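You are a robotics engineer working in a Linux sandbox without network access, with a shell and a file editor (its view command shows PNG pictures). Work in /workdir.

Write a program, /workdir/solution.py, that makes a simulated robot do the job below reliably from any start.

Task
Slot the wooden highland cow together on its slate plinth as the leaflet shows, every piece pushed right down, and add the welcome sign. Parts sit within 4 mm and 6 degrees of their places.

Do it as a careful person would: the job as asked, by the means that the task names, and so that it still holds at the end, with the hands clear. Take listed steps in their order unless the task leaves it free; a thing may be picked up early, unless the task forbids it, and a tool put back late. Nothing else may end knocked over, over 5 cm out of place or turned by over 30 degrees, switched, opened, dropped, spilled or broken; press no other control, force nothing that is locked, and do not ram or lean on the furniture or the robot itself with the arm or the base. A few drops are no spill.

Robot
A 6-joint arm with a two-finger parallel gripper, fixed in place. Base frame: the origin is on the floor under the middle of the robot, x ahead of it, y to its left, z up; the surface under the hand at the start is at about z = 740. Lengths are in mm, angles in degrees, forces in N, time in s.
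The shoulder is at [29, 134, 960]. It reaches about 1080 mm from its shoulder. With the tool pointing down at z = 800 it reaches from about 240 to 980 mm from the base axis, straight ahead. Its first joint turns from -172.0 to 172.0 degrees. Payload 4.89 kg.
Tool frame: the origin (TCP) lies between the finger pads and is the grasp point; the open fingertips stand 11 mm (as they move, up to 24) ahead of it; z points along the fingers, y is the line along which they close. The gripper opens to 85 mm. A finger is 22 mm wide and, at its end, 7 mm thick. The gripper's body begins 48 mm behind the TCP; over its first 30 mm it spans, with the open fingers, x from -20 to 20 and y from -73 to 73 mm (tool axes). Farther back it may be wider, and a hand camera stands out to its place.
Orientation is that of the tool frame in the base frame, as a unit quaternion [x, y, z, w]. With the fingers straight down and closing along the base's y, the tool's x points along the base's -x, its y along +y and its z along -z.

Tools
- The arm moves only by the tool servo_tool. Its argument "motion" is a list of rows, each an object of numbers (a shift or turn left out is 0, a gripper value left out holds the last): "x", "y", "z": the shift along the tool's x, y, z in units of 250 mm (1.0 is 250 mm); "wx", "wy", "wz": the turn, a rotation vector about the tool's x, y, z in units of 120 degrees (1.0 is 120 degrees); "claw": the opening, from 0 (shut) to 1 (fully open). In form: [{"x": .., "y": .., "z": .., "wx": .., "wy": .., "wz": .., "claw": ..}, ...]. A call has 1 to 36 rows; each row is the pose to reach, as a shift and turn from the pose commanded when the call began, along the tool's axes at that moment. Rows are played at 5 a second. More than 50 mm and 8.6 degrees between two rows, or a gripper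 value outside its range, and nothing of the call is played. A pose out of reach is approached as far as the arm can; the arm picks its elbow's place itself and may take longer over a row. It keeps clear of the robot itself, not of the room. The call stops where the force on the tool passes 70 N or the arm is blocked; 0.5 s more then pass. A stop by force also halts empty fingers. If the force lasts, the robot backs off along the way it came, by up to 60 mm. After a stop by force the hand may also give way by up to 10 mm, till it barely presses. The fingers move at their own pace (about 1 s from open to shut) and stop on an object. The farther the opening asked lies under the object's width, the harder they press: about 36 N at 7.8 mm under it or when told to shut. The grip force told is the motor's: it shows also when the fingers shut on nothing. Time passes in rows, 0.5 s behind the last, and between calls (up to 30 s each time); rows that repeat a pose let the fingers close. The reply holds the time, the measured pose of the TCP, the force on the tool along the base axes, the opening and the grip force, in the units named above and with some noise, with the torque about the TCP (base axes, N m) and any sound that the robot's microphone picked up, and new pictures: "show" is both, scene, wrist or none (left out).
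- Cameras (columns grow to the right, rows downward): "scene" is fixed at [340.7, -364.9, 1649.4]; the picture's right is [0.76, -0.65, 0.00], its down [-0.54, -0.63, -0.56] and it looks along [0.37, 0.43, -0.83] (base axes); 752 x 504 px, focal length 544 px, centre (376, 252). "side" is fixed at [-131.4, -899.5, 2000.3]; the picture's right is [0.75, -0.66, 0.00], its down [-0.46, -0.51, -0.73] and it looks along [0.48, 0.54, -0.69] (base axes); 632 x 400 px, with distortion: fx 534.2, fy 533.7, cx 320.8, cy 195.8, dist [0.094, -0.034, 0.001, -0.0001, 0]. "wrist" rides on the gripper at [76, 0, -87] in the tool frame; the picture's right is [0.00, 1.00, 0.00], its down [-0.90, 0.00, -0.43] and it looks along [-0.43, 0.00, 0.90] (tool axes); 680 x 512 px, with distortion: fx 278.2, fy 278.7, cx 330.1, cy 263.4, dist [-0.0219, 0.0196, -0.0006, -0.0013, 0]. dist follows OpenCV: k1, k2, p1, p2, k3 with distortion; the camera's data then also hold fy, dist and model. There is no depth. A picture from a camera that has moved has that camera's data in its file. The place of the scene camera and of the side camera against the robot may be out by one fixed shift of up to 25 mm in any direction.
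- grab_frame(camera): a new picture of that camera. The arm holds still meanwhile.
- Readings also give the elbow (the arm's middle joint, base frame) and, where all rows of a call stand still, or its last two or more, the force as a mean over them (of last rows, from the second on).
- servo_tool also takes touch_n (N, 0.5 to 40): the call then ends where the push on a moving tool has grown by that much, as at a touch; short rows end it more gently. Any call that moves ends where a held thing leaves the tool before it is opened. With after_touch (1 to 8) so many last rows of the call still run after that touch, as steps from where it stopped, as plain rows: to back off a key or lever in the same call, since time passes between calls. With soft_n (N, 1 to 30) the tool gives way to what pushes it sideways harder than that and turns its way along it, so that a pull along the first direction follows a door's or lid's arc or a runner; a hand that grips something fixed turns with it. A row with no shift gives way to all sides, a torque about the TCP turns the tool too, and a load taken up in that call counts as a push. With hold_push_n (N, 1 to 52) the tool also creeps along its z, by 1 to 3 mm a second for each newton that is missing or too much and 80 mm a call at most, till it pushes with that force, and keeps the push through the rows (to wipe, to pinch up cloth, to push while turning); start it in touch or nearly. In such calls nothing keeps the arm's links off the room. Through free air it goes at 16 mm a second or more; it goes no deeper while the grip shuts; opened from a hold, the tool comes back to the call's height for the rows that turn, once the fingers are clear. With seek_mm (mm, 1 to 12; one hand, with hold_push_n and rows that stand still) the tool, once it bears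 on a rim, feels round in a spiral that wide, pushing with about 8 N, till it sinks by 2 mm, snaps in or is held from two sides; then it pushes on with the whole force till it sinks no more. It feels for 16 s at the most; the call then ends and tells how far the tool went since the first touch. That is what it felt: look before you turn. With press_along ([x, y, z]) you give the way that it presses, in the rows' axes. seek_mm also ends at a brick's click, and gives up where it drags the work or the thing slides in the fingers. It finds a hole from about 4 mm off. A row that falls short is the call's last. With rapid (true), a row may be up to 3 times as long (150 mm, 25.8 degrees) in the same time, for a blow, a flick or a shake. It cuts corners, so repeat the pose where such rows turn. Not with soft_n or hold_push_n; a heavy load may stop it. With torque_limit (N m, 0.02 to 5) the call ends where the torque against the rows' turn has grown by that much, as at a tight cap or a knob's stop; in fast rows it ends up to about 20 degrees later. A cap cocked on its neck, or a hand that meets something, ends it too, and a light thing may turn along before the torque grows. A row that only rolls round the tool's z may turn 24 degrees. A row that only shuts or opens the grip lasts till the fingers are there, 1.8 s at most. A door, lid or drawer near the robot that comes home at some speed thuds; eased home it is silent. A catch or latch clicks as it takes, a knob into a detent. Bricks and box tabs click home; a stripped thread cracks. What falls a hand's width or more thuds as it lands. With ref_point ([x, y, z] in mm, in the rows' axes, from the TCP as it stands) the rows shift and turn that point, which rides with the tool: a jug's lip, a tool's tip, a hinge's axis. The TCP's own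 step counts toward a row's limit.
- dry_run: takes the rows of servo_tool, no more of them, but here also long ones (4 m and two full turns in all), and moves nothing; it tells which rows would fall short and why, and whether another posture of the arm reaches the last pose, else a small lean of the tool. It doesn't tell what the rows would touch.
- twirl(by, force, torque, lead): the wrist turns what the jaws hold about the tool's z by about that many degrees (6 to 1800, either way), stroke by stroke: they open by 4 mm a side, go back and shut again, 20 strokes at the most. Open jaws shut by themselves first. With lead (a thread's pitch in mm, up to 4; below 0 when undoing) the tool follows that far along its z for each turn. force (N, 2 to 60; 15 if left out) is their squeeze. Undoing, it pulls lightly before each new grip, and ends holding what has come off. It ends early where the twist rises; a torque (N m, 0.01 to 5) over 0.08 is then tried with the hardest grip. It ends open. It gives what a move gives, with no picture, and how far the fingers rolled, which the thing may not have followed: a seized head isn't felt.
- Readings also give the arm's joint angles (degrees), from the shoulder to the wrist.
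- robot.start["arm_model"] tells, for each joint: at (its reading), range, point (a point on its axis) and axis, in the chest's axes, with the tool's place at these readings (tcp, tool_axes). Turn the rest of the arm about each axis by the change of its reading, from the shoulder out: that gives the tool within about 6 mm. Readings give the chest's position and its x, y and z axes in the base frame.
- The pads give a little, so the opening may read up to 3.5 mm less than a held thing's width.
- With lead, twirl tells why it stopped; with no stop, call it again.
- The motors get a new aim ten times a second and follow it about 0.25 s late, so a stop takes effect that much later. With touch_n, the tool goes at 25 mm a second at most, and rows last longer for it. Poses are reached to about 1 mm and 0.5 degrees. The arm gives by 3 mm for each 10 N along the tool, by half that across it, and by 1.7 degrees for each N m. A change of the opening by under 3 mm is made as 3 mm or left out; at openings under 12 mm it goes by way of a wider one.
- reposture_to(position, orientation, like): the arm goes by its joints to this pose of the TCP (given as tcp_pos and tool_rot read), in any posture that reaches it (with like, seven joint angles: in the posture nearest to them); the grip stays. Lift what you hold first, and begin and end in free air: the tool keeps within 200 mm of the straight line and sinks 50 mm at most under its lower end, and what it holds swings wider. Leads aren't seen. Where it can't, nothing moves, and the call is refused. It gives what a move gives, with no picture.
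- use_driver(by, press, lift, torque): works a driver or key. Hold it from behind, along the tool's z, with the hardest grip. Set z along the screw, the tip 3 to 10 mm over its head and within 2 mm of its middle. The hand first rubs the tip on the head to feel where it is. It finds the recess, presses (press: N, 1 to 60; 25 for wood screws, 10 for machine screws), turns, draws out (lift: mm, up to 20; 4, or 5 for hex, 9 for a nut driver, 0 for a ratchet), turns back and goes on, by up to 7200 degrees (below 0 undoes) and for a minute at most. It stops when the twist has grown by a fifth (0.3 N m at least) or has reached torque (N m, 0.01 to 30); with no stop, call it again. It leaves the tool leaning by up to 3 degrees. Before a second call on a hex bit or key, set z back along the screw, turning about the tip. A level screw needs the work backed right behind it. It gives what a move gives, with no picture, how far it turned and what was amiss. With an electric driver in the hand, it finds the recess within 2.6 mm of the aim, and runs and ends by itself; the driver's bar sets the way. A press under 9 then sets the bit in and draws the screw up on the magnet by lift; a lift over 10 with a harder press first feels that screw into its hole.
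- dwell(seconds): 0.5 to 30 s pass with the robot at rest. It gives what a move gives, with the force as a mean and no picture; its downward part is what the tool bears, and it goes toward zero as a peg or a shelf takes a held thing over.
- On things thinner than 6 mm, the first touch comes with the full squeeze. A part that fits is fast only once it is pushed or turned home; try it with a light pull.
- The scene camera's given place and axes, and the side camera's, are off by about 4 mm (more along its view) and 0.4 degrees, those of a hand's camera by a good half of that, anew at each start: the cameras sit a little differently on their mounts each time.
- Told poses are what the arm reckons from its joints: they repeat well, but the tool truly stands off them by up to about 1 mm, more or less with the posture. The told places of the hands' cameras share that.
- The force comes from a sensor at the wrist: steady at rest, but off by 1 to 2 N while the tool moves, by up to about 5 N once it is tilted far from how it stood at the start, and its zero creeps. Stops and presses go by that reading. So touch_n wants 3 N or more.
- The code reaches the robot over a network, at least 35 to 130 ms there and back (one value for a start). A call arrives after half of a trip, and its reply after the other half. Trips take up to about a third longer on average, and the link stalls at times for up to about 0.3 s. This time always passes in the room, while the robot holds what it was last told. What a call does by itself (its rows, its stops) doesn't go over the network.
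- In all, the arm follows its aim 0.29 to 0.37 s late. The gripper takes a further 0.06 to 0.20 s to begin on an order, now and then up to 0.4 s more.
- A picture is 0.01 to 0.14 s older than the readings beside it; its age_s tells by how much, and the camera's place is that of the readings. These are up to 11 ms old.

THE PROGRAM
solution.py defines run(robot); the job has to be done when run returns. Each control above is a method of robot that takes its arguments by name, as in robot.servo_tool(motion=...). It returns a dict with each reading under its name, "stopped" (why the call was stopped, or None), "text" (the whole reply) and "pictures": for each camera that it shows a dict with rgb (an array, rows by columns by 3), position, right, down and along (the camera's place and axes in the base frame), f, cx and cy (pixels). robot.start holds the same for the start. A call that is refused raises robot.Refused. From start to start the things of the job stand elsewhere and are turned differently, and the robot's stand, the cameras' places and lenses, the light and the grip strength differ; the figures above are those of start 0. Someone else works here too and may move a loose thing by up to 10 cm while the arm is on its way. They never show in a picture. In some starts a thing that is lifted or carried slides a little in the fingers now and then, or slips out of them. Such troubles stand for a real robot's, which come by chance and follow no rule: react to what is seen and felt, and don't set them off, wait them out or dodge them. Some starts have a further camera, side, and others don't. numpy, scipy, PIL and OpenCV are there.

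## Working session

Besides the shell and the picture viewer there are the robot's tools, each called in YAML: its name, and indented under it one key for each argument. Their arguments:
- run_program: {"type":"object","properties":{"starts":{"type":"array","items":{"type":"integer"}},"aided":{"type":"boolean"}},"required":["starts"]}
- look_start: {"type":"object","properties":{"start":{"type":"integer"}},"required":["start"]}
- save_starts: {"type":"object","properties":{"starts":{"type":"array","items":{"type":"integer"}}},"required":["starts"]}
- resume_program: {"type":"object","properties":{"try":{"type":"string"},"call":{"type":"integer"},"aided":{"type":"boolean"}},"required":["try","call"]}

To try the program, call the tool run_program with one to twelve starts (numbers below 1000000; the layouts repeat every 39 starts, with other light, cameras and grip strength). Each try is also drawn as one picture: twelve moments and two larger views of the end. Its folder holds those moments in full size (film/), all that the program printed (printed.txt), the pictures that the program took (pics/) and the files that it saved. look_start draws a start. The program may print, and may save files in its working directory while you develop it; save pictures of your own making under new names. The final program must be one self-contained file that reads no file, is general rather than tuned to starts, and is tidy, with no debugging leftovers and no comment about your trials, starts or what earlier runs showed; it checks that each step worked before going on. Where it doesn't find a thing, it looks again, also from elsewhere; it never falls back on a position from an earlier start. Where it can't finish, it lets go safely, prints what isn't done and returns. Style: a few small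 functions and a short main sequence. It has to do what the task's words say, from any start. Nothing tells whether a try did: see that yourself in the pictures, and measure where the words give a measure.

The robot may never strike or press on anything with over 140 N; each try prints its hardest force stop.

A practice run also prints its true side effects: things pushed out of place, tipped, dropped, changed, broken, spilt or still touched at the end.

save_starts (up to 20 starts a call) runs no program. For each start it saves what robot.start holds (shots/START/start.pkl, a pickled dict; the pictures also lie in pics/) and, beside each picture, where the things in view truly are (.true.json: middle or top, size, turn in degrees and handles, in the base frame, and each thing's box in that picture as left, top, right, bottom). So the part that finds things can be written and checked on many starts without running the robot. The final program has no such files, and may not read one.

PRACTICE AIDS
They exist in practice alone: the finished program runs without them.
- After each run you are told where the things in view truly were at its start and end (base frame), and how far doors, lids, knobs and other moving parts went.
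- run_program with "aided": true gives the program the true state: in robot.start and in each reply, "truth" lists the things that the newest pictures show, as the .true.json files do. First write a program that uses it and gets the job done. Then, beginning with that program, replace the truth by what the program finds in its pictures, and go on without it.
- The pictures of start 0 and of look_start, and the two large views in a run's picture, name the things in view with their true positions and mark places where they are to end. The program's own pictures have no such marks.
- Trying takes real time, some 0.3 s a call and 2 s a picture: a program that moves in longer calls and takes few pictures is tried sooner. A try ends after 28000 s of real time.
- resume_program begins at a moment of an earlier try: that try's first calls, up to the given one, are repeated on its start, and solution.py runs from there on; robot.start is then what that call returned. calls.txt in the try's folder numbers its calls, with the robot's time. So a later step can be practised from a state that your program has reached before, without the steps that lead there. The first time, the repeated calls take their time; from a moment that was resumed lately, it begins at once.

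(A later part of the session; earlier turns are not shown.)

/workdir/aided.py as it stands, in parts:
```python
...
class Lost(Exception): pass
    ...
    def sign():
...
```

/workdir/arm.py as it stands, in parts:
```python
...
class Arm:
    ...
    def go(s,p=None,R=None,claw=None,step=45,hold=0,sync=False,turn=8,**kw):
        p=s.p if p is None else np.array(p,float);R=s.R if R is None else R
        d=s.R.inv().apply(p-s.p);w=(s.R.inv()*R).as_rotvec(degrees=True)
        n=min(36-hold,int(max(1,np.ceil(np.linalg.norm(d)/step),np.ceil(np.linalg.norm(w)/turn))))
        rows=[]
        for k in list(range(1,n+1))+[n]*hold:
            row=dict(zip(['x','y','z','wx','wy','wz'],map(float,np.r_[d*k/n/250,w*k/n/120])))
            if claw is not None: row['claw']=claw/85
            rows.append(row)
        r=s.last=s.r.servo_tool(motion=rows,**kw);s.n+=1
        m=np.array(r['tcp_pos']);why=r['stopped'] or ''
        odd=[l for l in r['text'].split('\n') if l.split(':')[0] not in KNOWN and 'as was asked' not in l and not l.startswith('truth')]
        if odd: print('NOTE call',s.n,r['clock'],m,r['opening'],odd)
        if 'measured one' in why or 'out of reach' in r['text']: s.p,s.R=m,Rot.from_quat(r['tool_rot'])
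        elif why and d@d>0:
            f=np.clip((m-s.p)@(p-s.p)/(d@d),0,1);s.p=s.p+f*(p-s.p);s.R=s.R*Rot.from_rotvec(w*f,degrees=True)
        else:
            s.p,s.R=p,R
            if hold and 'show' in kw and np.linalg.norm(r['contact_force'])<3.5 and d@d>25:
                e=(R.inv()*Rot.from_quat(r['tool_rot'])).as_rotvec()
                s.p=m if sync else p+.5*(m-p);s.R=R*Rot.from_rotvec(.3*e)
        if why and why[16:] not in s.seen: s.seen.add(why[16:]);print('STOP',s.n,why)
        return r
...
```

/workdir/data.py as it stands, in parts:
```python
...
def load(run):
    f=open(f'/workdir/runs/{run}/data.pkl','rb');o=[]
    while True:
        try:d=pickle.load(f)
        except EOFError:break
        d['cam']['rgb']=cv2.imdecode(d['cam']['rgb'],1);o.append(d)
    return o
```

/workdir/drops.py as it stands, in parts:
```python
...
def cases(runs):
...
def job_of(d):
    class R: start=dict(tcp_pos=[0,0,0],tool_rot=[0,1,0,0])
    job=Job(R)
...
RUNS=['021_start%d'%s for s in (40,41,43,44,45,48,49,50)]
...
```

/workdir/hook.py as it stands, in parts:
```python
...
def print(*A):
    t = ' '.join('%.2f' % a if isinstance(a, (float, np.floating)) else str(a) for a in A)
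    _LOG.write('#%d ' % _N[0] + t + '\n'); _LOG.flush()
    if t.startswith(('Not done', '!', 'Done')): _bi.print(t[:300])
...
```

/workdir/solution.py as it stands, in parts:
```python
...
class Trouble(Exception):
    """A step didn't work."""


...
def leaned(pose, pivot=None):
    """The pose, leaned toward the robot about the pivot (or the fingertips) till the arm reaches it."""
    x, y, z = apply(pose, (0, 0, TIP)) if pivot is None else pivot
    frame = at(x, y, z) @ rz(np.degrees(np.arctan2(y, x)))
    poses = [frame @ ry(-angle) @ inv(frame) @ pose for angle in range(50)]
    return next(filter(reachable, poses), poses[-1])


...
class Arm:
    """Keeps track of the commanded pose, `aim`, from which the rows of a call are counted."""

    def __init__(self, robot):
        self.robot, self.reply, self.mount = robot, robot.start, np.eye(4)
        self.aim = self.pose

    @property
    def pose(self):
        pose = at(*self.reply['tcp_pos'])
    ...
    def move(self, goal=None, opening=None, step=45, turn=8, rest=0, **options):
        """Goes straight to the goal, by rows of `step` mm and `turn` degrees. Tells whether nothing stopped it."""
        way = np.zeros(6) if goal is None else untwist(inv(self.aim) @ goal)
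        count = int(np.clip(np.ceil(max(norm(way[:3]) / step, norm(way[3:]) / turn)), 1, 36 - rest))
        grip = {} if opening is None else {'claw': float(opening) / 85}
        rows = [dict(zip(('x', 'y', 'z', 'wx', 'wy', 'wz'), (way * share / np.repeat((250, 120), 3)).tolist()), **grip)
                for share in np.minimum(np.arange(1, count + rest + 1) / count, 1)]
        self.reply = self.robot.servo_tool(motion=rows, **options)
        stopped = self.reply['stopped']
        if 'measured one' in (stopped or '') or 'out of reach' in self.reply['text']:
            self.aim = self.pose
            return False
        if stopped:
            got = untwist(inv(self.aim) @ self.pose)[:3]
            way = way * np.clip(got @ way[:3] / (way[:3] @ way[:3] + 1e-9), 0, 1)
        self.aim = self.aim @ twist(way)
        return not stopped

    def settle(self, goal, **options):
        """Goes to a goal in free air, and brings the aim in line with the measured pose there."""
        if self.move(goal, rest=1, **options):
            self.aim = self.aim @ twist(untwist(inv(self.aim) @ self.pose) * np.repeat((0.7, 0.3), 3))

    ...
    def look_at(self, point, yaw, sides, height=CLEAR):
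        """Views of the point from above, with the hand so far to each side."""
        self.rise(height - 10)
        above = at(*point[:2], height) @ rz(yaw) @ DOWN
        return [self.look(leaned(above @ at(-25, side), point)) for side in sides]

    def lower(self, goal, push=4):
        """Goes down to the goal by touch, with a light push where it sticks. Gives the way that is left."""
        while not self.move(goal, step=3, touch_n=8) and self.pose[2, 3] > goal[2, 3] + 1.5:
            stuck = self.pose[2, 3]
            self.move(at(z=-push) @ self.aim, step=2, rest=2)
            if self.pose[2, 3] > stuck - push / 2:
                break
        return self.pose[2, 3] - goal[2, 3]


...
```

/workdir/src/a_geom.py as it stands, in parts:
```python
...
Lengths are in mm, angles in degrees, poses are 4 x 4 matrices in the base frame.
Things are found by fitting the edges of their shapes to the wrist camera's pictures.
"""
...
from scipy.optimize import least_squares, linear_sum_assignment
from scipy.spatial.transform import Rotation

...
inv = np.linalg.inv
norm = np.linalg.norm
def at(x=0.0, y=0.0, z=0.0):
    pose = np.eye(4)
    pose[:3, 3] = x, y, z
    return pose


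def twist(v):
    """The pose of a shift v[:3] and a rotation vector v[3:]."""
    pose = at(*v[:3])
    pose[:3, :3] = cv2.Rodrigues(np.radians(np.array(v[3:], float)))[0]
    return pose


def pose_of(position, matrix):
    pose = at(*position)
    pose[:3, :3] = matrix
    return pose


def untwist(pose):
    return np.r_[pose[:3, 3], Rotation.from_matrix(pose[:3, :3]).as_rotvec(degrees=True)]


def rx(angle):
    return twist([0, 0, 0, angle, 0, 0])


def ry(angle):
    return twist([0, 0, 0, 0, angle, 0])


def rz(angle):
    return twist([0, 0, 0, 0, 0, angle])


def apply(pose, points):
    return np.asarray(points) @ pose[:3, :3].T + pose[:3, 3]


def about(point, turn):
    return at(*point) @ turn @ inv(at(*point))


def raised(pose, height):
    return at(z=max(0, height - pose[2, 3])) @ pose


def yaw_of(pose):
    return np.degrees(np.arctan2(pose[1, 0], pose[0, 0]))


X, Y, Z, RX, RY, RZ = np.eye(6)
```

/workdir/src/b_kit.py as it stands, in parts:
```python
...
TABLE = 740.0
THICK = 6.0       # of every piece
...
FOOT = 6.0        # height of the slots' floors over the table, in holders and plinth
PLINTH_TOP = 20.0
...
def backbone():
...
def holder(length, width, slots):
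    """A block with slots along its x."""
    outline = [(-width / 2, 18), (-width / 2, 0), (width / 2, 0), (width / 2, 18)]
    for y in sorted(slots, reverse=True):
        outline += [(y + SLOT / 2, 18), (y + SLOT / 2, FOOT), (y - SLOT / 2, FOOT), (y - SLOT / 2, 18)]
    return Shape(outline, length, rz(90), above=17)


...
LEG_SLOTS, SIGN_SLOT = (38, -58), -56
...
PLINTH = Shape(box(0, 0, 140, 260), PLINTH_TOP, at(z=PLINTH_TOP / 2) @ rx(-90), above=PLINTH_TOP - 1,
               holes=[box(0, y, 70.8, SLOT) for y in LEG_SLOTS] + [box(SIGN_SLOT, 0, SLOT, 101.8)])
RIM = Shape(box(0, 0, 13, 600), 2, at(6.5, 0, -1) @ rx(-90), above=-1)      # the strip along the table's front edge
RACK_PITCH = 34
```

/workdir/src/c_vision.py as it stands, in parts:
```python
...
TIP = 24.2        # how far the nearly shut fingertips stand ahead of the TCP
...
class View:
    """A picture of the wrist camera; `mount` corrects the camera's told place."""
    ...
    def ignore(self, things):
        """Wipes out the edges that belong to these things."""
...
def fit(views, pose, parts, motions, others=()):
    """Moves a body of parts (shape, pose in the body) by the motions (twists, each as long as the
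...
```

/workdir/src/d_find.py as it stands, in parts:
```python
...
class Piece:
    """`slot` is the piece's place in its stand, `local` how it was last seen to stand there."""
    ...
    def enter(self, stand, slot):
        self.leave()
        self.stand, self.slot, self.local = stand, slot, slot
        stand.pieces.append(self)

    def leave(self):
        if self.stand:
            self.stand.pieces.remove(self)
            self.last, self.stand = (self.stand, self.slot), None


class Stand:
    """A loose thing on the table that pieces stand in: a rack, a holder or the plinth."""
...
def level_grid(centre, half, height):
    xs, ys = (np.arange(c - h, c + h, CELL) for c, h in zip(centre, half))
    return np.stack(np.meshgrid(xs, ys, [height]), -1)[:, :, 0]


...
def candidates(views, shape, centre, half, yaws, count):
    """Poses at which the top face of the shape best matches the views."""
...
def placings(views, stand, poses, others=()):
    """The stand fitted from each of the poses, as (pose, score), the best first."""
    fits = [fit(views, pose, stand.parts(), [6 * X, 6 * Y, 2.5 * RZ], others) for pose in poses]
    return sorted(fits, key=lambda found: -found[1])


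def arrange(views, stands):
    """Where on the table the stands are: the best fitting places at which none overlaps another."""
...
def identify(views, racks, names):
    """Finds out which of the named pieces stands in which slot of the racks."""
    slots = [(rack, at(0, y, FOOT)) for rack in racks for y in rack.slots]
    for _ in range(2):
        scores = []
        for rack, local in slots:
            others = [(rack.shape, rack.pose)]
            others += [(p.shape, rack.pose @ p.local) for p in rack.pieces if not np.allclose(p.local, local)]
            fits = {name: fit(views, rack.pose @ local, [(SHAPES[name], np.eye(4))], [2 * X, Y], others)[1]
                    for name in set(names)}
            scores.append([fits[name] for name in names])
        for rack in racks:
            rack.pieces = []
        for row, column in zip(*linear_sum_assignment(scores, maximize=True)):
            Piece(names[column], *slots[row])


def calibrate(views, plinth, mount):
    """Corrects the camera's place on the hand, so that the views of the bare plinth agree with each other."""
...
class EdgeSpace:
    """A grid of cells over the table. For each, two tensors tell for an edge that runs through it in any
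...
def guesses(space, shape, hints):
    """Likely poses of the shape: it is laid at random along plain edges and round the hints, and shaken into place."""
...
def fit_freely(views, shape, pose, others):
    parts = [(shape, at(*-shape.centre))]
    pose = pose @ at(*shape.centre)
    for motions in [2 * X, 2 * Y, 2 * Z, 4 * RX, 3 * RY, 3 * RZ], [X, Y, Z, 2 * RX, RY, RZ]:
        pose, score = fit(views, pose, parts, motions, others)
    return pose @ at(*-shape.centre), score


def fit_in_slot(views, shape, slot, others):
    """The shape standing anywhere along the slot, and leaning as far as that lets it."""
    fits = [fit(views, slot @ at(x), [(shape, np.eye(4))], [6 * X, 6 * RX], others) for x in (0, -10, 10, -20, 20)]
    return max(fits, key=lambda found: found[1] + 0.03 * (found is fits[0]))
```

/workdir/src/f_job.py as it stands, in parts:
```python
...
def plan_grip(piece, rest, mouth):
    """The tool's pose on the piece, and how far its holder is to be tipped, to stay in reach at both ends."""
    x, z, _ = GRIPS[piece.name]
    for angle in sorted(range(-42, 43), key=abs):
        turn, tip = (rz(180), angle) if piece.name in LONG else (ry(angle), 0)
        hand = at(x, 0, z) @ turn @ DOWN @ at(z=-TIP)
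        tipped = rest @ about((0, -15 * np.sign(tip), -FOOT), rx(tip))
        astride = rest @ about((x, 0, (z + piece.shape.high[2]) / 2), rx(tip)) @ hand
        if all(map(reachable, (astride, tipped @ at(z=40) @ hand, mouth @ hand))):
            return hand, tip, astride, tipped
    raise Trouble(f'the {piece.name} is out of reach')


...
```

```bash
cd /workdir && cat > src/e_arm.py <<'E'


# ---------------------------------------------------------------- the arm

DOWN = ry(180)    # the fingers point down and the camera is toward -x
CLEAR = 955.0     # with the TCP at this height, the empty hand passes over everything of the kit
HIGH = 1035.0     # and at this one, over the leaflet too


class Trouble(Exception):
    """A step didn't work."""


def reachable(pose):
    """Whether the arm is long enough for the pose, and its wrist keeps off its stops."""
    along = pose[:3, 2]
    wrist = pose[:3, 3] - 242 * along - (60, 0, 960)
    azimuth = np.arctan2(wrist[1], wrist[0]) - np.arcsin(min(1, 134 / norm(wrist[:2])))
    across = np.array([-np.sin(azimuth), np.cos(azimuth), 0])
    link = np.cross(along, across)
    if norm(link) < 0.55 or pose[:3, 0] @ link > 0.96 * norm(link):
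        return False
    return norm(wrist - 100 * link / norm(link) - 134 * across) < 804


def leaned(pose, pivot=None):
    """The pose, leaned toward the robot about the pivot (or the fingertips) till the arm reaches it."""
    x, y, z = apply(pose, (0, 0, TIP)) if pivot is None else pivot
    frame = at(x, y, z) @ rz(np.degrees(np.arctan2(y, x)))
    poses = [frame @ ry(-angle) @ inv(frame) @ pose for angle in range(50)]
    return next(filter(reachable, poses), pose)


def tip_at(opening):
    """How far the fingertips stand ahead of the TCP."""
    return TIP - 13.2 * ((opening - 10) / 75) ** 2


def clashes(tool, opening, points):
    """Whether the hand meets any of the points."""
    x, y, z = apply(inv(tool), points).T
    back, aside = tip_at(opening) - z, np.abs(y) - opening / 2
    inside = np.abs(x) < np.interp(back, (40, 41, 100, 101), (12, 21, 21, 50))
    inside &= aside < np.interp(back, (0, 7, 40, 46), (8, 16, 16, 37))
    camera = (x > 0) & (x < 105) & (np.abs(y) < 40) & (z < -60)
    return (inside & (back > 1.5) & ((aside > -1) | (back > 40)) | camera).any()


class Arm:
    """Keeps track of the commanded pose, `aim`, from which the rows of a call are counted."""

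    def __init__(self, robot):
        self.robot, self.reply, self.mount = robot, robot.start, np.eye(4)
        self.aim, self.shut = self.pose, False

    @property
    def pose(self):
        return pose_of(self.reply['tcp_pos'], Rotation.from_quat(self.reply['tool_rot']).as_matrix())

    @property
    def holds(self):
        return self.shut and self.reply['opening'] > 3

    def move(self, goal=None, opening=None, step=45, turn=8, rest=0, **options):
        """Goes straight to the goal, by rows of `step` mm and `turn` degrees. Tells whether nothing stopped it."""
        way = np.zeros(6) if goal is None else untwist(inv(self.aim) @ goal)
        count = int(np.clip(np.ceil(max(norm(way[:3]) / step, norm(way[3:]) / turn)), 1, 36 - rest))
        grip = {} if opening is None else {'claw': float(opening) / 85}
        rows = [dict(zip(('x', 'y', 'z', 'wx', 'wy', 'wz'), (way * share / np.repeat((250, 120), 3)).tolist()), **grip)
                for share in np.minimum(np.arange(1, count + rest + 1) / count, 1)]
        self.reply = self.robot.servo_tool(motion=rows, **options)
        self.shut = self.shut if opening is None else opening == 0
        stopped = self.reply['stopped']
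        if 'measured one' in (stopped or '') or 'out of reach' in self.reply['text']:
            self.aim = self.pose
            return False
        if stopped:
            got = untwist(inv(self.aim) @ self.pose)[:3]
            way = way * np.clip(got @ way[:3] / (way[:3] @ way[:3] + 1e-9), 0, 1)
        self.aim = self.aim @ twist(way)
        return not stopped

    def settle(self, goal, **options):
        """Goes to a goal in free air, and brings the aim in line with the measured pose there."""
        if self.move(goal, rest=1, **options):
            self.aim = self.aim @ twist(untwist(inv(self.aim) @ self.pose) * np.repeat((0.7, 0.3), 3))

    def look(self, goal, **options):
        self.settle(goal, show='wrist', **options)
        return View(self.reply['pictures']['wrist'], self.pose, self.reply['opening'], self.mount)

    def rise(self, height=CLEAR):
        if self.aim[2, 3] < height - 2:
            self.move(leaned(raised(self.aim, height)))

    def unwind(self, height=1000):
        """Rises and turns the hand back to its plain pose, from which no turn runs the wrist into its stops."""
        self.rise(height)
        self.move(leaned(at(*self.aim[:3, 3]) @ DOWN))

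    def look_at(self, point, yaw, sides, height=CLEAR):
        """Views of the point from above, with the hand so far to each side."""
        self.rise(height - 10)
        above = at(*point[:2], height) @ rz(yaw) @ DOWN
        return [self.look(leaned(above @ at(-25, side), point)) for side in sides]

    def lower(self, goal, push=4):
        """Goes down to the goal by touch, with a light push where it sticks. Gives the way that is left."""
        while not self.move(goal, step=3, touch_n=8) and self.pose[2, 3] > goal[2, 3] + 1.5:
            stuck = self.pose[2, 3]
            self.move(at(z=-push) @ self.aim, step=2, rest=2)
            if self.pose[2, 3] > stuck - push / 2:
                break
        return self.pose[2, 3] - goal[2, 3]
E
cat > src/f_grips.py <<'E'


# ---------------------------------------------------------------- grips

# Where the fingertips hold a standing piece (x, z), and how low over the table they fit in between its neighbours.
GRIPS = {'legs': (0, 64, 0), 'backbone': (0, 40, 0), 'large rib': (0, 72, 126.5), 'medium rib': (0, 64, 126.5),
         'small rib': (-17, 52, 114), 'horns': (0, 36, 136.5), 'face': (0, 50, 144), 'muzzle': (-17, 25, 102),
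         'fringe': (0, 30, 143), 'sign': (38, 25, 0), 'tail': (0, 45, 126.5)}
LONG = 'backbone', 'sign'     # these have holders of their own, and go along the plinth


def plan_grip(piece, rest, mouth):
    """The tool's pose on a standing piece, and how far its holder is to be tipped, to stay in reach at both ends."""
    x, z, _ = GRIPS[piece.name]
    for angle in sorted(range(-42, 43), key=abs):
        tilt, tip = (angle, 0) if piece.stand.slots else (0, angle)
        hand = at(x, 0, z) @ ry(tilt) @ rz(180 * (piece.name in LONG)) @ DOWN @ at(z=-TIP)
        tipped = rest @ about((0, -15 * np.sign(tip), -FOOT), rx(tip))
        astride = rest @ about((x, 0, (z + piece.shape.high[2]) / 2), rx(tip)) @ hand
        if all(map(reachable, (astride, tipped @ at(z=40) @ hand, mouth @ hand))):
            return hand, tip, astride, tipped
    raise Trouble(f'the {piece.name} is out of reach')


def strips(shape):
    """The finger-wide strips of a shape, in all directions: a cost, the strip's frame, and its points' x and z."""
    for angle in range(-180, 180, 15):
        for side in range(-120, 121, 10):
            frame = at(*shape.centre) @ ry(angle) @ at(side)
            x, _, z = apply(inv(frame), shape.face).T
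            if np.ptp(x[np.abs(x) < 11] if (np.abs(x) < 3).any() else 0) > 18:
                yield abs(angle), abs(side), frame, x[np.abs(x) < 11], z[np.abs(x) < 11]


def pinches(shape):
    """Grips on the shape's faces: their cost, the tool's pose in the shape's frame, and the opening to come with."""
    for angle, side, frame, _, z in strips(shape):
        for depth, turn in itertools.product((24, 16, 10), (0, 180)):
            if (z > z.max() - depth).sum() > 13 * depth:
                yield angle + side + 3 * (24 - depth), frame @ at(z=z.max() - depth) @ rz(turn) @ DOWN @ at(z=-TIP), 16


def clamps(shape):
    """Grips on the shape's edges, in the same form. Edges that run along the pads cost least."""
    for _, side, frame, x, z in strips(shape):
        width, flat = np.ptp(z) + 1, min(np.ptp(x[z > z.max() - 1.6]), np.ptp(x[z < z.min() + 1.6]))
        if width < 79 and flat > 2.5:
            for face, lean, roll in itertools.product((90, -90), (0, 20, -20, 40, -40), (0, 3, -3)):
                sink = THICK / 2 - 0.5 - 11 * np.sin(np.radians(abs(lean))) - abs(roll) / 3
                tips = frame @ at(z=(z.max() + z.min()) / 2) @ rx(face) @ at(z=sink) @ ry(lean) @ rx(57 * roll / width)
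                cost = side + abs(lean) + 15 * abs(roll) + 600 / flat
                yield cost, tips @ at(z=-tip_at(width)), min(85, width + 12)


def is_free(shape, pose, points):
    """Whether the shape can be lifted straight up from the pose, or lowered to it."""
    body = shape.body(pose)
    tree = cKDTree(points[points[:, 2] > body[:, 2].min() + 2])
    return all(tree.query(body + (0, 0, up), distance_upper_bound=2.5)[0].min() > 2.5 for up in range(5, 120, 6))


def can_come(tool, opening, points):
    """Whether the hand can come down behind the pose, go straight to it, and rise from it."""
    hover = tool @ at(z=-40)
    poses = [at(z=up) @ pose for up in (0, 30, 70) for pose in (tool, hover)]
    if tool[2, 2] > 0.15 or not all(map(reachable, poses)):
        return False
    return not any(clashes(pose, opening, points) for pose in poses[:2] + poses[3::2])
E
cat > src/g_bench.py <<'E'


# ---------------------------------------------------------------- the bench

def rack(count):
    slots = RACK_PITCH * (np.arange(count) - (count - 1) / 2)
    return Stand('rack', holder(100, RACK_PITCH * count - 2, slots), [at(0, y, FOOT) for y in slots])


class Bench:
    """What is known of the things on the table, and the ways to look at them."""

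    def __init__(self, arm):
        self.arm, self.edge = arm, None
        self.plinth = Stand('plinth', PLINTH)
        self.racks = [rack(6), rack(7)]
        self.holders = [Stand("backbone's holder", holder(170, 44, [0])), Stand("sign's holder", holder(120, 44, [0]))]
        self.stands = [self.plinth, *self.racks, *self.holders]
        for name, stand, x in zip(LONG, self.holders, (5, 0)):
            Piece(name, stand, at(x, 0, FOOT))

    def things(self, but=None):
        return [thing for stand in self.stands if stand is not but for thing in stand.things(but)]

    def skyline(self):
        return max(pose[2, 3] + shape.points[:, 2].max() for shape, pose in self.things())

    def obstacles(self, near):
        """Points all through the things and on the table's top, round about a point."""
        top = level_grid(near[:2], (260, 260), TABLE)[::2, ::2].reshape(-1, 3)
        points = np.vstack([shape.body(pose) for shape, pose in self.things()])
        return np.vstack([points[norm(points - near, axis=1) < 260], top[apply(inv(self.edge), top)[:, 0] > -2]])

    def sweep(self, x, yaw):
        self.arm.rise(1020)
        return [self.arm.look(leaned(at(x, y, 1020) @ rz(yaw) @ DOWN)) for y in np.linspace(-450, 420, 6)]

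    def find_plinth(self, views):
        plinth = self.plinth
        (plinth.pose, score), = arrange(views, [plinth])
        if score > 0.4:
            near = [self.arm.look(leaned(plinth.pose @ at(z=z) @ rz(yaw) @ DOWN))
                    for z, yaw in ((280, 90), (170, 90), (170, 0), (170, -90), (280, 0))]
            if calibrate(near, plinth, self.arm.mount):
                print('plinth', plinth.pose[:2, 3], yaw_of(plinth.pose), 'mount', untwist(self.arm.mount))
                return
        plinth.pose = None

    def find_edge(self, views):
        """The table's front edge, before the plinth."""
        fits = [fit(views, self.plinth.pose @ at(x), [(RIM, np.eye(4))], [15 * X, 2 * RZ]) for x in range(-330, -120, 20)]
        self.edge = max(fits, key=lambda found: found[1])[0]
        print(' edge', untwist(inv(self.plinth.pose) @ self.edge), sorted({round(float(f[1]), 2) for f in fits})[-3:])

    def survey(self, names):
        """Finds the stands, and which of the named pieces is where in the racks."""
        views = []
        for x, yaw in (830, 90), (900, 0), (740, 45):
            views += self.sweep(x, yaw)
            if self.plinth.pose is None:
                self.find_plinth(views)
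            found = arrange(views, self.stands[1:])
            if self.plinth.pose is not None and min(score for _, score in found) > 0.3:
                break
        else:
            raise Trouble('the kit was not found')
        for stand, (pose, _), way in zip(self.stands[1:], found, (X, X, None, -Y)):
            stand.pose = pose if way is None or pose[:3, 0] @ way[:3] > 0 else pose @ rz(180)
        self.find_edge(views)
        views = [view for stand in self.racks for view in self.follow(stand, sides=(-130, 0, 130), height=980)]
        identify(views, self.racks, names)

    def follow(self, stand, point=(0, 0, 20), turn=0, sides=(-70, 70), height=CLEAR):
        """Looks at a point of the stand, and measures anew where it is, even if it has been moved."""
        for _ in range(4):
            known, yaw = stand.pose, yaw_of(stand.pose)
            views = self.arm.look_at(apply(known, point), yaw + turn, sides, height)
            others = self.things(but=stand)
            pose, score = placings(views, stand, [known], others)[0]
            nearby = candidates(views, stand.shape, known[:2, 3], (250, 250), yaw + np.arange(-44, 45, 2.0), 5)
            rivals = placings(views, stand, nearby, others)
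            print(' follow', stand.name, untwist(inv(known) @ pose)[[0, 1, 5]], score, max([s for p, s in rivals if norm(p[:3, 3] - pose[:3, 3]) > 5] + [0.]))
            if rivals and rivals[0][1] > score + 0.05:
                pose, score = rivals[0]
            if score < 0.25:
                sides, height = (-150, 0, 150), HIGH
                continue
            stand.pose = pose
            if norm(pose[:3, 3] - known[:3, 3]) < 20:
                return views
            print('! moved', stand.name)
        raise Trouble(f'the {stand.name} was not found')

    def stays(self, stand, view):
        pose, score = placings([view], stand, [stand.pose], self.things(but=stand))[0]
        print(' stays', stand.name, untwist(inv(stand.pose) @ pose)[[0, 1, 5]], score)
        return score > 0.22 and norm(pose[:3, 3] - stand.pose[:3, 3]) < 4

    def measure(self, piece):
        """Where in its slot the piece stands, and how it leans."""
        stand, (x, z, _) = piece.stand, GRIPS[piece.name]
        views = self.follow(stand, apply(piece.local, (x, 0, z)), yaw_of(piece.slot) + 180 * (piece.name in LONG))
        pose, score = fit_in_slot(views, piece.shape, stand.pose @ piece.slot, self.things(piece))
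        print(' measure', piece.name, untwist(inv(stand.pose @ piece.slot) @ pose)[[0, 3]], score)
        if score < 0.2:
            raise Trouble(f'the {piece.name} is not in its slot')
        piece.local = inv(stand.pose) @ pose
        return pose

    def is_seated(self, piece, views):
        pose = self.plinth.pose @ piece.slot
        found, score = fit(views, pose, [(piece.shape, np.eye(4))], [3 * X, 3 * Y, 8 * Z], self.things(piece))
        print(' seat', piece.name, untwist(inv(pose) @ found)[:3], score)
        return score > 0.25 and np.abs((inv(pose) @ found)[:3, 3]).max() < 5

    def look_round(self, point):
        """Views of the point from all sides, that show only the edges of what is not known."""
        self.arm.unwind()
        views = [view for yaw, side in ((-60, 160), (0, -160), (60, 160))
                 for view in self.arm.look_at(point, yaw, (side, -side), HIGH)]
        for stand in self.stands:
            pose, score = placings(views, stand, [stand.pose], self.things(but=stand))[0]
            if score > 0.3 and stand is not self.plinth and norm(pose[:2, 3] - point[:2]) < 200:
                stand.pose = pose
        feet = [(stand.shape, stand.pose @ at(z=-stand.shape.points[0, 2])) for stand in self.stands]
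        for view in views:
            view.ignore([*self.things(), *feet, (RIM, self.edge)])
        return views

    def locate(self, piece, spot, places):
        """Looks for a piece that went astray near the spot, and else near its likely places (stand, slot).
        Gives its pose, and the place if it stands in one of them."""
        for point in [spot] + [apply(stand.pose @ slot, piece.shape.centre) for stand, slot in places]:
            views, things = self.look_round(point), self.things()
            slots = [stand.pose @ slot for stand, slot in places]
            far = max(self.plinth.pose[0, 3] + 130, point[0] + 100)       # the leaflet is behind this
            space = EdgeSpace(views, (*point[:2] - 200, TABLE - 3), (far, point[1] + 200, self.skyline() + 30), things)
            found = [(*fit_freely(views, piece.shape, pose, things), None) for pose in guesses(space, piece.shape, slots)]
            for slot, place in zip(slots, places):
                pose, score = fit_in_slot(views, piece.shape, slot, things)
                if place[0] is not self.plinth or norm(pose[:3, 3] - slot[:3, 3]) < 4:
                    found.append((pose, score + 0.13, place))
            found.sort(key=lambda item: -item[1])
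            print(' locate', piece.name, *[(np.int32(apply(p, piece.shape.centre)), round(float(s), 2), c and c[0].name) for p, s, c in found[:1] + [f for f in found if f[2] or norm(f[0][:3, 3] - found[0][0][:3, 3]) > 25][:3]])
            pose, score, place = found[0]
            if score > 0.3:
                return pose, place
        raise Trouble(f'the {piece.name} was not found')

    def free_slots(self, piece):
        """The racks' free slots, as (rack, slot), those nearest to the robot first."""
        free = [(rack, slot @ rz(180 * (piece.name in LONG))) for rack in self.racks for slot in rack.slots
                if all(norm(other.slot[:3, 3] - slot[:3, 3]) > 10 for other in rack.pieces)]
        return sorted(free, key=lambda place: norm((place[0].pose @ place[1])[:2, 3]))

    def ledges(self, shape):
        """Poses in which the shape lies over the table's edge, first those with its top outward."""
        for angle, y, face in itertools.product((0, 60, -60, 120, -120, 180), (0, 80, -80), (90, -90)):
            turned = rz(face) @ rx(-face) @ ry(angle) @ at(*-shape.centre)
            inward = max(6, -35 - apply(turned, shape.face)[:, 0].min())
            yield self.edge @ at(inward, y, THICK / 2) @ turned
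E
cat > src/h_job.py <<'E'


# ---------------------------------------------------------------- the job

def across(y, z):
    return at(0, y - 10, z)


# In the leaflet's order: the piece, its seat on the plinth, the height of the rim of its slot, and how near
# to its seat it has to come to be surely in that slot.
STEPS = [('legs', at(0, y, FOOT), PLINTH_TOP, 7) for y in LEG_SLOTS] + [
    ('backbone', across(0, 60) @ rz(90), 95, 13),
    ('large rib', across(12, 49), 125, 19), ('large rib', across(-12, 49), 125, 19),
    ('medium rib', across(36, 53), 125, 19), ('medium rib', across(-36, 53), 125, 19),
    ('small rib', across(60, 58), 125, 19), ('small rib', across(-60, 58), 125, 19),
    ('horns', across(83, 93), 135, 16), ('face', across(104, 80), 135, 21),
    ('muzzle', across(146, 70), 107, 11), ('fringe', across(125, 106), 135, 11),
    ('sign', at(SIGN_SLOT, 0, FOOT) @ rz(-90), PLINTH_TOP, 0), ('tail', across(-84, 66), 125, 19)]
AROUND = (0, 0), (0, 1.5), (0, -1.5), (3.5, 0), (-3.5, 0), (7, 0), (-7, 0)


class Job:
    def __init__(self, robot):
        self.arm = Arm(robot)
        self.bench = Bench(self.arm)
        self.plinth = self.bench.plinth
        self.piece = None       # the piece in work
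        self.hand = None        # the tool's pose in that piece's frame, while it is held

    def check_hold(self):
        if not self.arm.holds:
            raise Trouble(f'the {self.piece.name} is not in the hand')

    def grip(self, hand):
        self.arm.move(opening=0, rest=5)
        print(' grip', self.piece.name, self.arm.reply['opening'])
        self.hand = hand
        self.piece.leave()
        self.check_hold()

    def pick(self, mouth):
        """Takes the piece out of its slot, in a grip with which it can be brought to the mouth of its seat."""
        arm, bench, piece = self.arm, self.bench, self.piece
        depth = piece.shape.high[2] - GRIPS[piece.name][1]
        for _ in range(3):
            hand, tip, astride, tipped = plan_grip(piece, bench.measure(piece), mouth)
            hover = leaned(astride @ at(z=-depth - 12) if tip else at(z=depth + 12) @ astride)
            opening = 16 + depth * abs(np.tan(np.radians(tip)))
            arm.move(leaned(raised(hover, bench.skyline() + TIP + 15)), opening=opening)
            if bench.stays(piece.stand, arm.look(hover, step=30)):
                break
        else:
            raise Trouble(f'the {piece.stand.name} does not stay in its place')
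        if not arm.move(astride, step=5, rest=1, touch_n=6):
            arm.move(hover, step=10)
            raise Trouble(f'the fingers did not get round the {piece.name}')
        if tip:
            arm.move(tipped @ hand, opening=12, step=3)
        print(' tip', tip, 'tilt', np.degrees(np.arcsin(hand[0, 2])))
        self.grip(hand)
        arm.move(tipped @ at(z=25) @ hand, step=6)
        self.check_hold()

    def carry(self, stand, local):
        """Takes the held piece high over a pose on the stand, and sees that the stand is in its place."""
        arm, bench = self.arm, self.bench
        for _ in range(3):
            over = leaned(raised(stand.pose @ local, bench.skyline() + 15) @ self.hand)
            arm.rise(over[2, 3])
            self.check_hold()
            view = arm.look(over)
            self.check_hold()
            if bench.stays(stand, view):
                return
            bench.follow(stand, turn=yaw_of(over @ DOWN) - yaw_of(stand.pose), height=over[2, 3] + 20)

    def try_slot(self, seat, clearance):
        """Lowers the held piece toward the seat. Gives the way that is left."""
        arm, mouth = self.arm, at(z=clearance) @ seat @ self.hand
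        if arm.aim[2, 3] < mouth[2, 3] - 1:
            arm.move(raised(arm.aim, mouth[2, 3]), step=10)
        arm.settle(mouth, step=15)
        left = arm.lower(seat @ self.hand)
        self.check_hold()
        return left

    def insert(self, seat, clearance, slack):
        """Lowers the held piece into a slot, trying round about where it meets a rim."""
        centre, stops = np.zeros(2), []
        for shift in AROUND:
            left = self.try_slot(seat @ at(*(centre + shift)), clearance)
            print(' insert', self.piece.name, centre + shift, left, self.arm.reply['contact_force'])
            if left < slack:
                return
            if stops and left < min(stops) - 6:
                centre = centre + shift
            stops.append(left)
        raise Trouble(f'the {self.piece.name} does not go into the slot')

    def slot_in(self, seat, rim, slack):
        arm, (_, z, lowest) = self.arm, GRIPS[self.piece.name]
        short = max(0, lowest + 11 * abs(self.hand[0, 2]) - seat[2, 3] - z)
        self.carry(self.plinth, seat)
        self.insert(self.plinth.pose @ seat @ at(z=short), rim + 18 - seat[2, 3] - short, max(2.5, slack - short))
        # Between two ribs there is just room for a finger, if it keeps a little to the outer one.
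        outward = 1.2 * np.sign(seat[1, 3] + 10) * (rim > 100)
        arm.move(at(*outward * self.plinth.pose[:3, 1]) @ arm.aim, opening=12.3, rest=3)

    def press(self):
        """Pushes the piece down with the shut fingers, and feels that its top is at the right height."""
        arm, piece = self.arm, self.piece
        height = {'horns': 56.5, 'backbone': 65}.get(piece.name, piece.shape.high[2])
        point = self.plinth.pose @ piece.slot @ at(0, 5 * (piece.name == 'muzzle'), height)
        lift = max(25, arm.aim[2, 3] + 8 - TIP - point[2, 3])
        above = leaned(point @ at(z=lift) @ rz(180 * (piece.name in LONG)) @ DOWN @ at(z=-TIP))
        arm.move(raised(arm.aim, above[2, 3]), step=10)
        arm.move(above, opening=0, rest=2)
        goal = at(z=-lift) @ above
        arm.move(at(z=25) @ goal)
        arm.lower(goal)
        # Beyond the legs, a firm push would tip the backbone.
        arm.move(at(z=-6 if abs(piece.slot[1, 3] + 10) < 50 else -1) @ arm.aim, step=3, rest=2)
        high = arm.pose[2, 3] - goal[2, 3]
        print(' press', piece.name, high, arm.reply['contact_force'])
        arm.move(at(z=25) @ goal, step=15)
        if high > 2.5:
            raise Trouble(f'the {piece.name} does not go right down')

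    # ------------------------------------------------------------ the sign, whose slot the ribs overhang

    def sign_at(self, x, z):
        """The sign on the plinth, leaning to the front, with the front edge of its foot at x and z."""
        return at(x, 0, z) @ rz(-90) @ rx(20) @ at(y=THICK / 2)

    def finger_at(self, x, z, lean, opening):
        """The tool's pose that has the front finger's tip at x and z on the plinth."""
        return self.plinth.pose @ at(x, -38, z) @ ry(-lean) @ at(opening / 2, 0, TIP) @ rz(90) @ DOWN

    def slot_sign(self):
        """Wedges the leaning sign in its slot, and tips it upright with one finger."""
        arm = self.arm

        def held_at(x, z):
            return self.plinth.pose @ self.sign_at(x, z) @ self.hand

        self.carry(self.plinth, self.sign_at(-110, 50))
        arm.move(held_at(-110, 50))
        arm.settle(held_at(-65, 34), step=10)
        arm.move(held_at(-65, 14), step=1.5, touch_n=4)
        self.check_hold()
        slid = arm.pose[2, 3] - held_at(-65, PLINTH_TOP)[2, 3]
        print(' sign slid', slid)
        self.hand = at(z=slid / np.cos(np.radians(20))) @ self.hand
        arm.move(at(z=4) @ arm.aim, step=4)
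        arm.settle(held_at(-57.2, 24), step=4)
        arm.move(held_at(-57.2, 14), step=1.5, touch_n=4)
        arm.move(held_at(-59.3, 15.8), step=2, rest=2)
        print(' sign wedge', apply(inv(self.plinth.pose) @ arm.pose @ inv(self.hand), (0, -3, 0)), arm.reply['contact_force'])
        self.check_hold()
        arm.move(self.finger_at(-67.1, 41.2, 26, 14), opening=14, rest=2)
        for lean in 35, 52:
            arm.move(self.finger_at(-67.1, 41.2, lean, 14), turn=5, rest=1)
        arm.move(self.finger_at(-58.3, 39, 52, 14), step=1.5, rest=3)
        arm.move(self.finger_at(-75, 55, 52, 14), step=8)

    def press_sign(self):
        arm, away = self.arm, self.finger_at(-110, 185, 20, 0)
        if arm.aim[2, 3] > away[2, 3] - 50:
            arm.move(away)
        arm.move(self.finger_at(-75, 55, 55, 0), opening=0, rest=2)
        arm.move(self.finger_at(-52, 55, 55, 0))
        arm.move(self.finger_at(-52, 42, 55, 0), step=2, rest=1, touch_n=8)
        high = arm.pose[2, 3] - self.finger_at(-52, 47.7, 55, 0)[2, 3]
        print(' sign press', high, arm.reply['contact_force'])
        arm.move(self.finger_at(-80, 65, 55, 0), step=15)
        arm.move(away @ rz(45))
        if abs(high) > 2.5:
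            raise Trouble('the sign is not in its slot')

    # ------------------------------------------------------------ when a piece goes astray

    def plan_shift(self, grips):
        """Of the grips (hand, opening), the first with which the piece can be stood in a rack, or else be laid
        over the table's edge, where it can be taken by its faces. Gives it with the goal and the rack's place."""
        bench, shape = self.bench, self.piece.shape
        goals = [(rack.pose @ slot, (rack, slot)) for rack, slot in bench.free_slots(self.piece)]
        for goal, place in goals + [(pose, None) for pose in bench.ledges(shape)]:
            points = bench.obstacles(goal[:3, 3])
            if is_free(shape, goal, points):
                for hand, opening in grips:
                    if (opening < 20 or not place) and can_come(goal @ hand, opening, points):
                        return hand, opening, goal, place
        raise Trouble(f'there is no way to take the {self.piece.name}')

    def set_down(self, opening, goal, place):
        """Brings the held piece to a rack's place, or to the table's edge, and lets go of it."""
        arm = self.arm
        arm.unwind()
        self.check_hold()
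        if place:
            self.carry(*place)
            goal = place[0].pose @ place[1]
            on_top = self.try_slot(goal @ at(y=10), 35)
            self.insert(goal, on_top + 8, on_top - 6)
            self.piece.enter(*place)
        else:
            arm.move(leaned(raised(goal @ self.hand, 1000)))
            self.check_hold()
            self.try_slot(goal, 15)
        arm.move(opening=opening, rest=3)
        arm.move(arm.aim @ at(z=-40), step=15)
        arm.unwind()

    def fetch(self, pose):
        """Takes the piece from where it lies, one step on toward a rack. Gives where it is then."""
        arm, shape = self.arm, self.piece.shape
        points = self.bench.obstacles(apply(pose, shape.centre))
        if not is_free(shape, pose, points):
            print('! not free')
        points = np.vstack([points, shape.body(pose)])
        grips = sorted([*pinches(shape), *clamps(shape)], key=lambda grip: grip[0])
        grips = [(hand, opening) for _, hand, opening in grips if can_come(pose @ hand, opening, points)]
        hand, opening, goal, place = self.plan_shift(grips)
        print(' fetch', len(grips), 'tool', untwist(pose @ hand @ DOWN), opening, 'to', place and place[0].name, untwist(goal @ hand @ DOWN))
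        hover = pose @ hand @ at(z=-40)
        arm.move(leaned(raised(hover, 1000)), opening=opening)
        arm.settle(hover, step=30)
        if not arm.move(pose @ hand, step=4, rest=1, touch_n=6) and norm((arm.pose - pose @ hand)[:3, 3]) > 3:
            arm.move(hover, step=10)
            raise Trouble(f'the fingers did not get round the {self.piece.name}')
        self.grip(hand)
        arm.move(at(z=30) @ arm.aim, step=8)
        self.check_hold()
        self.set_down(opening, goal, place)
        return apply(goal, shape.centre)

    def rescue(self, seat):
        """Brings a piece that stands nowhere into a slot, unless it is found in one."""
        arm, piece = self.arm, self.piece
        if arm.holds:
            self.set_down(*self.plan_shift([(self.hand, 16)])[1:])
        spot = apply(arm.pose, (0, 0, TIP))
        for _ in range(3):
            if piece.stand:
                return
            pose, place = self.bench.locate(piece, np.array([*spot[:2], TABLE + 20]), [piece.last, (self.plinth, seat)])
            if place:
                piece.enter(*place)
            else:
                spot = self.fetch(pose)
        if not piece.stand:
            raise Trouble(f'the {piece.name} could not be stood up')

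    # ------------------------------------------------------------ the steps

    def place(self, seat, rim, slack):
        piece, plinth = self.piece, self.plinth
        if not piece.stand:
            self.rescue(seat)
        if piece.stand is not plinth:
            self.pick(raised(plinth.pose @ seat, TABLE + rim + 20))
            self.slot_sign() if piece.name == 'sign' else self.slot_in(seat, rim, slack)
            piece.enter(plinth, seat)
        if piece.name != 'legs':
            self.press_sign() if piece.name == 'sign' else self.press()
        point = apply(plinth.pose @ seat, (0, -60 * (piece.name == 'sign'), 0))
        if not self.bench.is_seated(piece, self.arm.look_at(point, yaw_of(plinth.pose), (-60, 60), 965)):
            raise Trouble(f'the {piece.name} does not sit right')

    def add(self, name, seat, rim, slack):
        """One step of the leaflet. After any trouble the piece is looked for, and the step tried again."""
        goal = (self.plinth.pose @ seat)[:3, 3]
        self.piece = min((piece for stand in self.bench.stands[1:] for piece in stand.pieces if piece.name == name),
                         key=lambda piece: norm((piece.stand.pose @ piece.slot)[:3, 3] - goal))
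        for _ in range(6):
            try:
                return self.place(seat, rim, slack)
            except Trouble as trouble:
                print(f'! Trouble: {trouble}')
                self.piece.leave()
        raise Trouble(f'the {name} could not be put in')


def run(robot):
    job = Job(robot)
    done = 0
    try:
        job.bench.survey([step[0] for step in STEPS if step[0] not in LONG])
        for step in STEPS:
            job.add(*step)
            done += 1
        print('Done')
    except Trouble as trouble:
        print(f'Not done, as {trouble}:', ', '.join(step[0] for step in STEPS[done:]))
    job.arm.rise(1020)
E
rm src/f_job.py; python - <<'E'
s=open('/workdir/src/d_find.py').read()
s=s.replace("slots = [(rack, at(0, y, FOOT)) for rack in racks for y in rack.slots]","slots = [(rack, slot) for rack in racks for slot in rack.slots]")
open('/workdir/src/d_find.py','w').write(s)
s=open('/workdir/src/a_geom.py').read()
s=s.replace("from scipy.spatial.transform","from scipy.spatial import cKDTree\nfrom scipy.spatial.transform")
open('/workdir/src/a_geom.py','w').write(s)
E
cat > t6.py <<'E'
from drops import *
sel=[int(a) for a in sys.argv[1:]]
for i,d in enumerate(cases(RUNS)):
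    if i not in sel: continue
    class R: start=dict(tcp_pos=[0,0,0],tool_rot=[0,1,0,0])
    job=Job(R); b=job.bench
    for s,(n,pose,ps) in zip(b.stands,d['stands']):
        s.pose=pose; s.pieces=[]
        for a,l in ps: Piece(a,s,l)
    b.edge=b.plinth.pose@at(-233)
    job.piece=Piece(d['name'],b.plinth,np.eye(4)); job.piece.leave(); shape=job.piece.shape
    pose=pickle.load(open(f'v/loc{i}.pkl','rb'))[0][0]
    for k in range(2):
        t0=time.time()
        points=b.obstacles(apply(pose,shape.centre)); free=is_free(shape,pose,points)
        points=np.vstack([points,shape.body(pose)])
        G=sorted([*pinches(shape),*clamps(shape)],key=lambda g:g[0]); t1=time.time()
        grips=[(h,o) for _,h,o in G if can_come(pose@h,o,points)]; t2=time.time()
        try: hand,opening,goal,place=job.plan_shift(grips)
        except Trouble: print(i,d['name'],'free',free,len(G),len(grips),'NO WAY'); break
        print(i,d['name'],'free',free,len(G),len(grips),'t %.0f %.0f %.0f'%(t1-t0,t2-t1,time.time()-t2),'axis',np.round((pose@hand)[:3,2],2),'op %.0f'%opening,'at',np.int32(apply(hand,(0,0,tip_at(opening)))),place and 'rack',np.round((goal@hand)[:3,2],2),flush=True)
        pose=goal
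        if place: break
E
timeout 570 python t6.py 0 3 4 5 6 8 14 16 17 21 26
```

```text
0 legs free True 2376 350 t 0 2 0 axis [-0.28 -0.19 -0.94] op 61 at [ 0  0 64] None [ 0.  0. -1.]
0 legs free True 2376 687 t 0 1 0 axis [ 1. -0. -0.] op 16 at [ 0  0 64] None [ 1. -0. -0.]
3 large rib free True 948 24 t 0 0 0 axis [ 0.31  0.04 -0.95] op 60 at [-35   0  11] None [-0.  0. -1.]
3 large rib free True 948 166 t 0 1 0 axis [ 1.    0.01 -0.  ] op 16 at [ 0  0 72] None [ 1.    0.01 -0.  ]
4 medium rib free True 922 3 t 0 0 0 axis [ 0.  0. -1.] op 85 at [-29   0  35] None [-0. -0. -1.]
4 medium rib free True 922 172 t 0 1 0 axis [ 1.    0.01 -0.  ] op 16 at [ 0  0 61] None [ 1.    0.01 -0.  ]
5 medium rib free False 922 9 t 0 0 0 axis [-0.    0.01 -1.  ] op 85 at [-29   0  35] None [-0. -0. -1.]
5 medium rib free True 922 170 t 0 1 0 axis [ 1.    0.01 -0.  ] op 16 at [ 0  0 61] None [ 1.    0.01 -0.  ]
6 horns free True 3404 353 t 0 2 0 axis [ 0.03 -0.   -1.  ] op 54 at [ 0  0 26] None [-0. -0. -1.]
6 horns free True 3404 1340 t 0 3 0 axis [ 1.    0.01 -0.  ] op 16 at [ 0  0 32] None [ 1.    0.01 -0.  ]
8 muzzle free True 2412 168 t 0 1 0 axis [ 0.08 -0.66 -0.74] op 55 at [ 1  6 21] None [-0.    0.64 -0.77]
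8 muzzle free True 2412 972 t 0 2 0 axis [ 1.    0.01 -0.  ] op 16 at [ 0  0 18] None [ 1.    0.01 -0.  ]
14 muzzle free False 2412 115 t 0 1 0 axis [ 0.32 -0.17 -0.93] op 55 at [ 0 -3 21] None [-0.   -0.34 -0.94]
14 muzzle free True 2412 958 t 0 2 0 axis [ 1. -0. -0.] op 16 at [ 0  0 18] None [ 1. -0. -0.]
16 sign free True 3352 373 t 0 1 0 axis [ 0.35 -0.05 -0.94] op 50 at [ 0  3 19] None [-0.   -0.34 -0.94]
16 sign free True 3352 1477 t 0 4 0 axis [ 1. -0. -0.] op 16 at [ 0  0 13] None [ 1. -0. -0.]
17 tail free False 3114 129 t 0 2 0 axis [ 0.67  0.03 -0.74] op 76 at [-2 -7 32] None [ 0.    0.64 -0.77]
17 tail free True 3114 1119 t 0 3 0 axis [ 1. -0. -0.] op 16 at [ 0  0 39] None [ 1. -0. -0.]
21 small rib free False 2656 213 t 0 2 0 axis [ 0.35  0.05 -0.94] op 85 at [ 1  4 37] None [ 0.    0.34 -0.94]
21 small rib free True 2656 838 t 0 2 0 axis [ 1. -0. -0.] op 16 at [ 0  0 49] None [ 1. -0. -0.]
26 horns free True 3404 156 t 0 1 0 axis [ 0.38 -0.67 -0.63] op 72 at [14 -6 30] None [ 0.17 -0.62 -0.77]
26 horns free True 3404 1351 t 0 4 0 axis [ 1.    0.01 -0.  ] op 16 at [ 0  0 32] None [ 1.    0.01 -0.  ]
```

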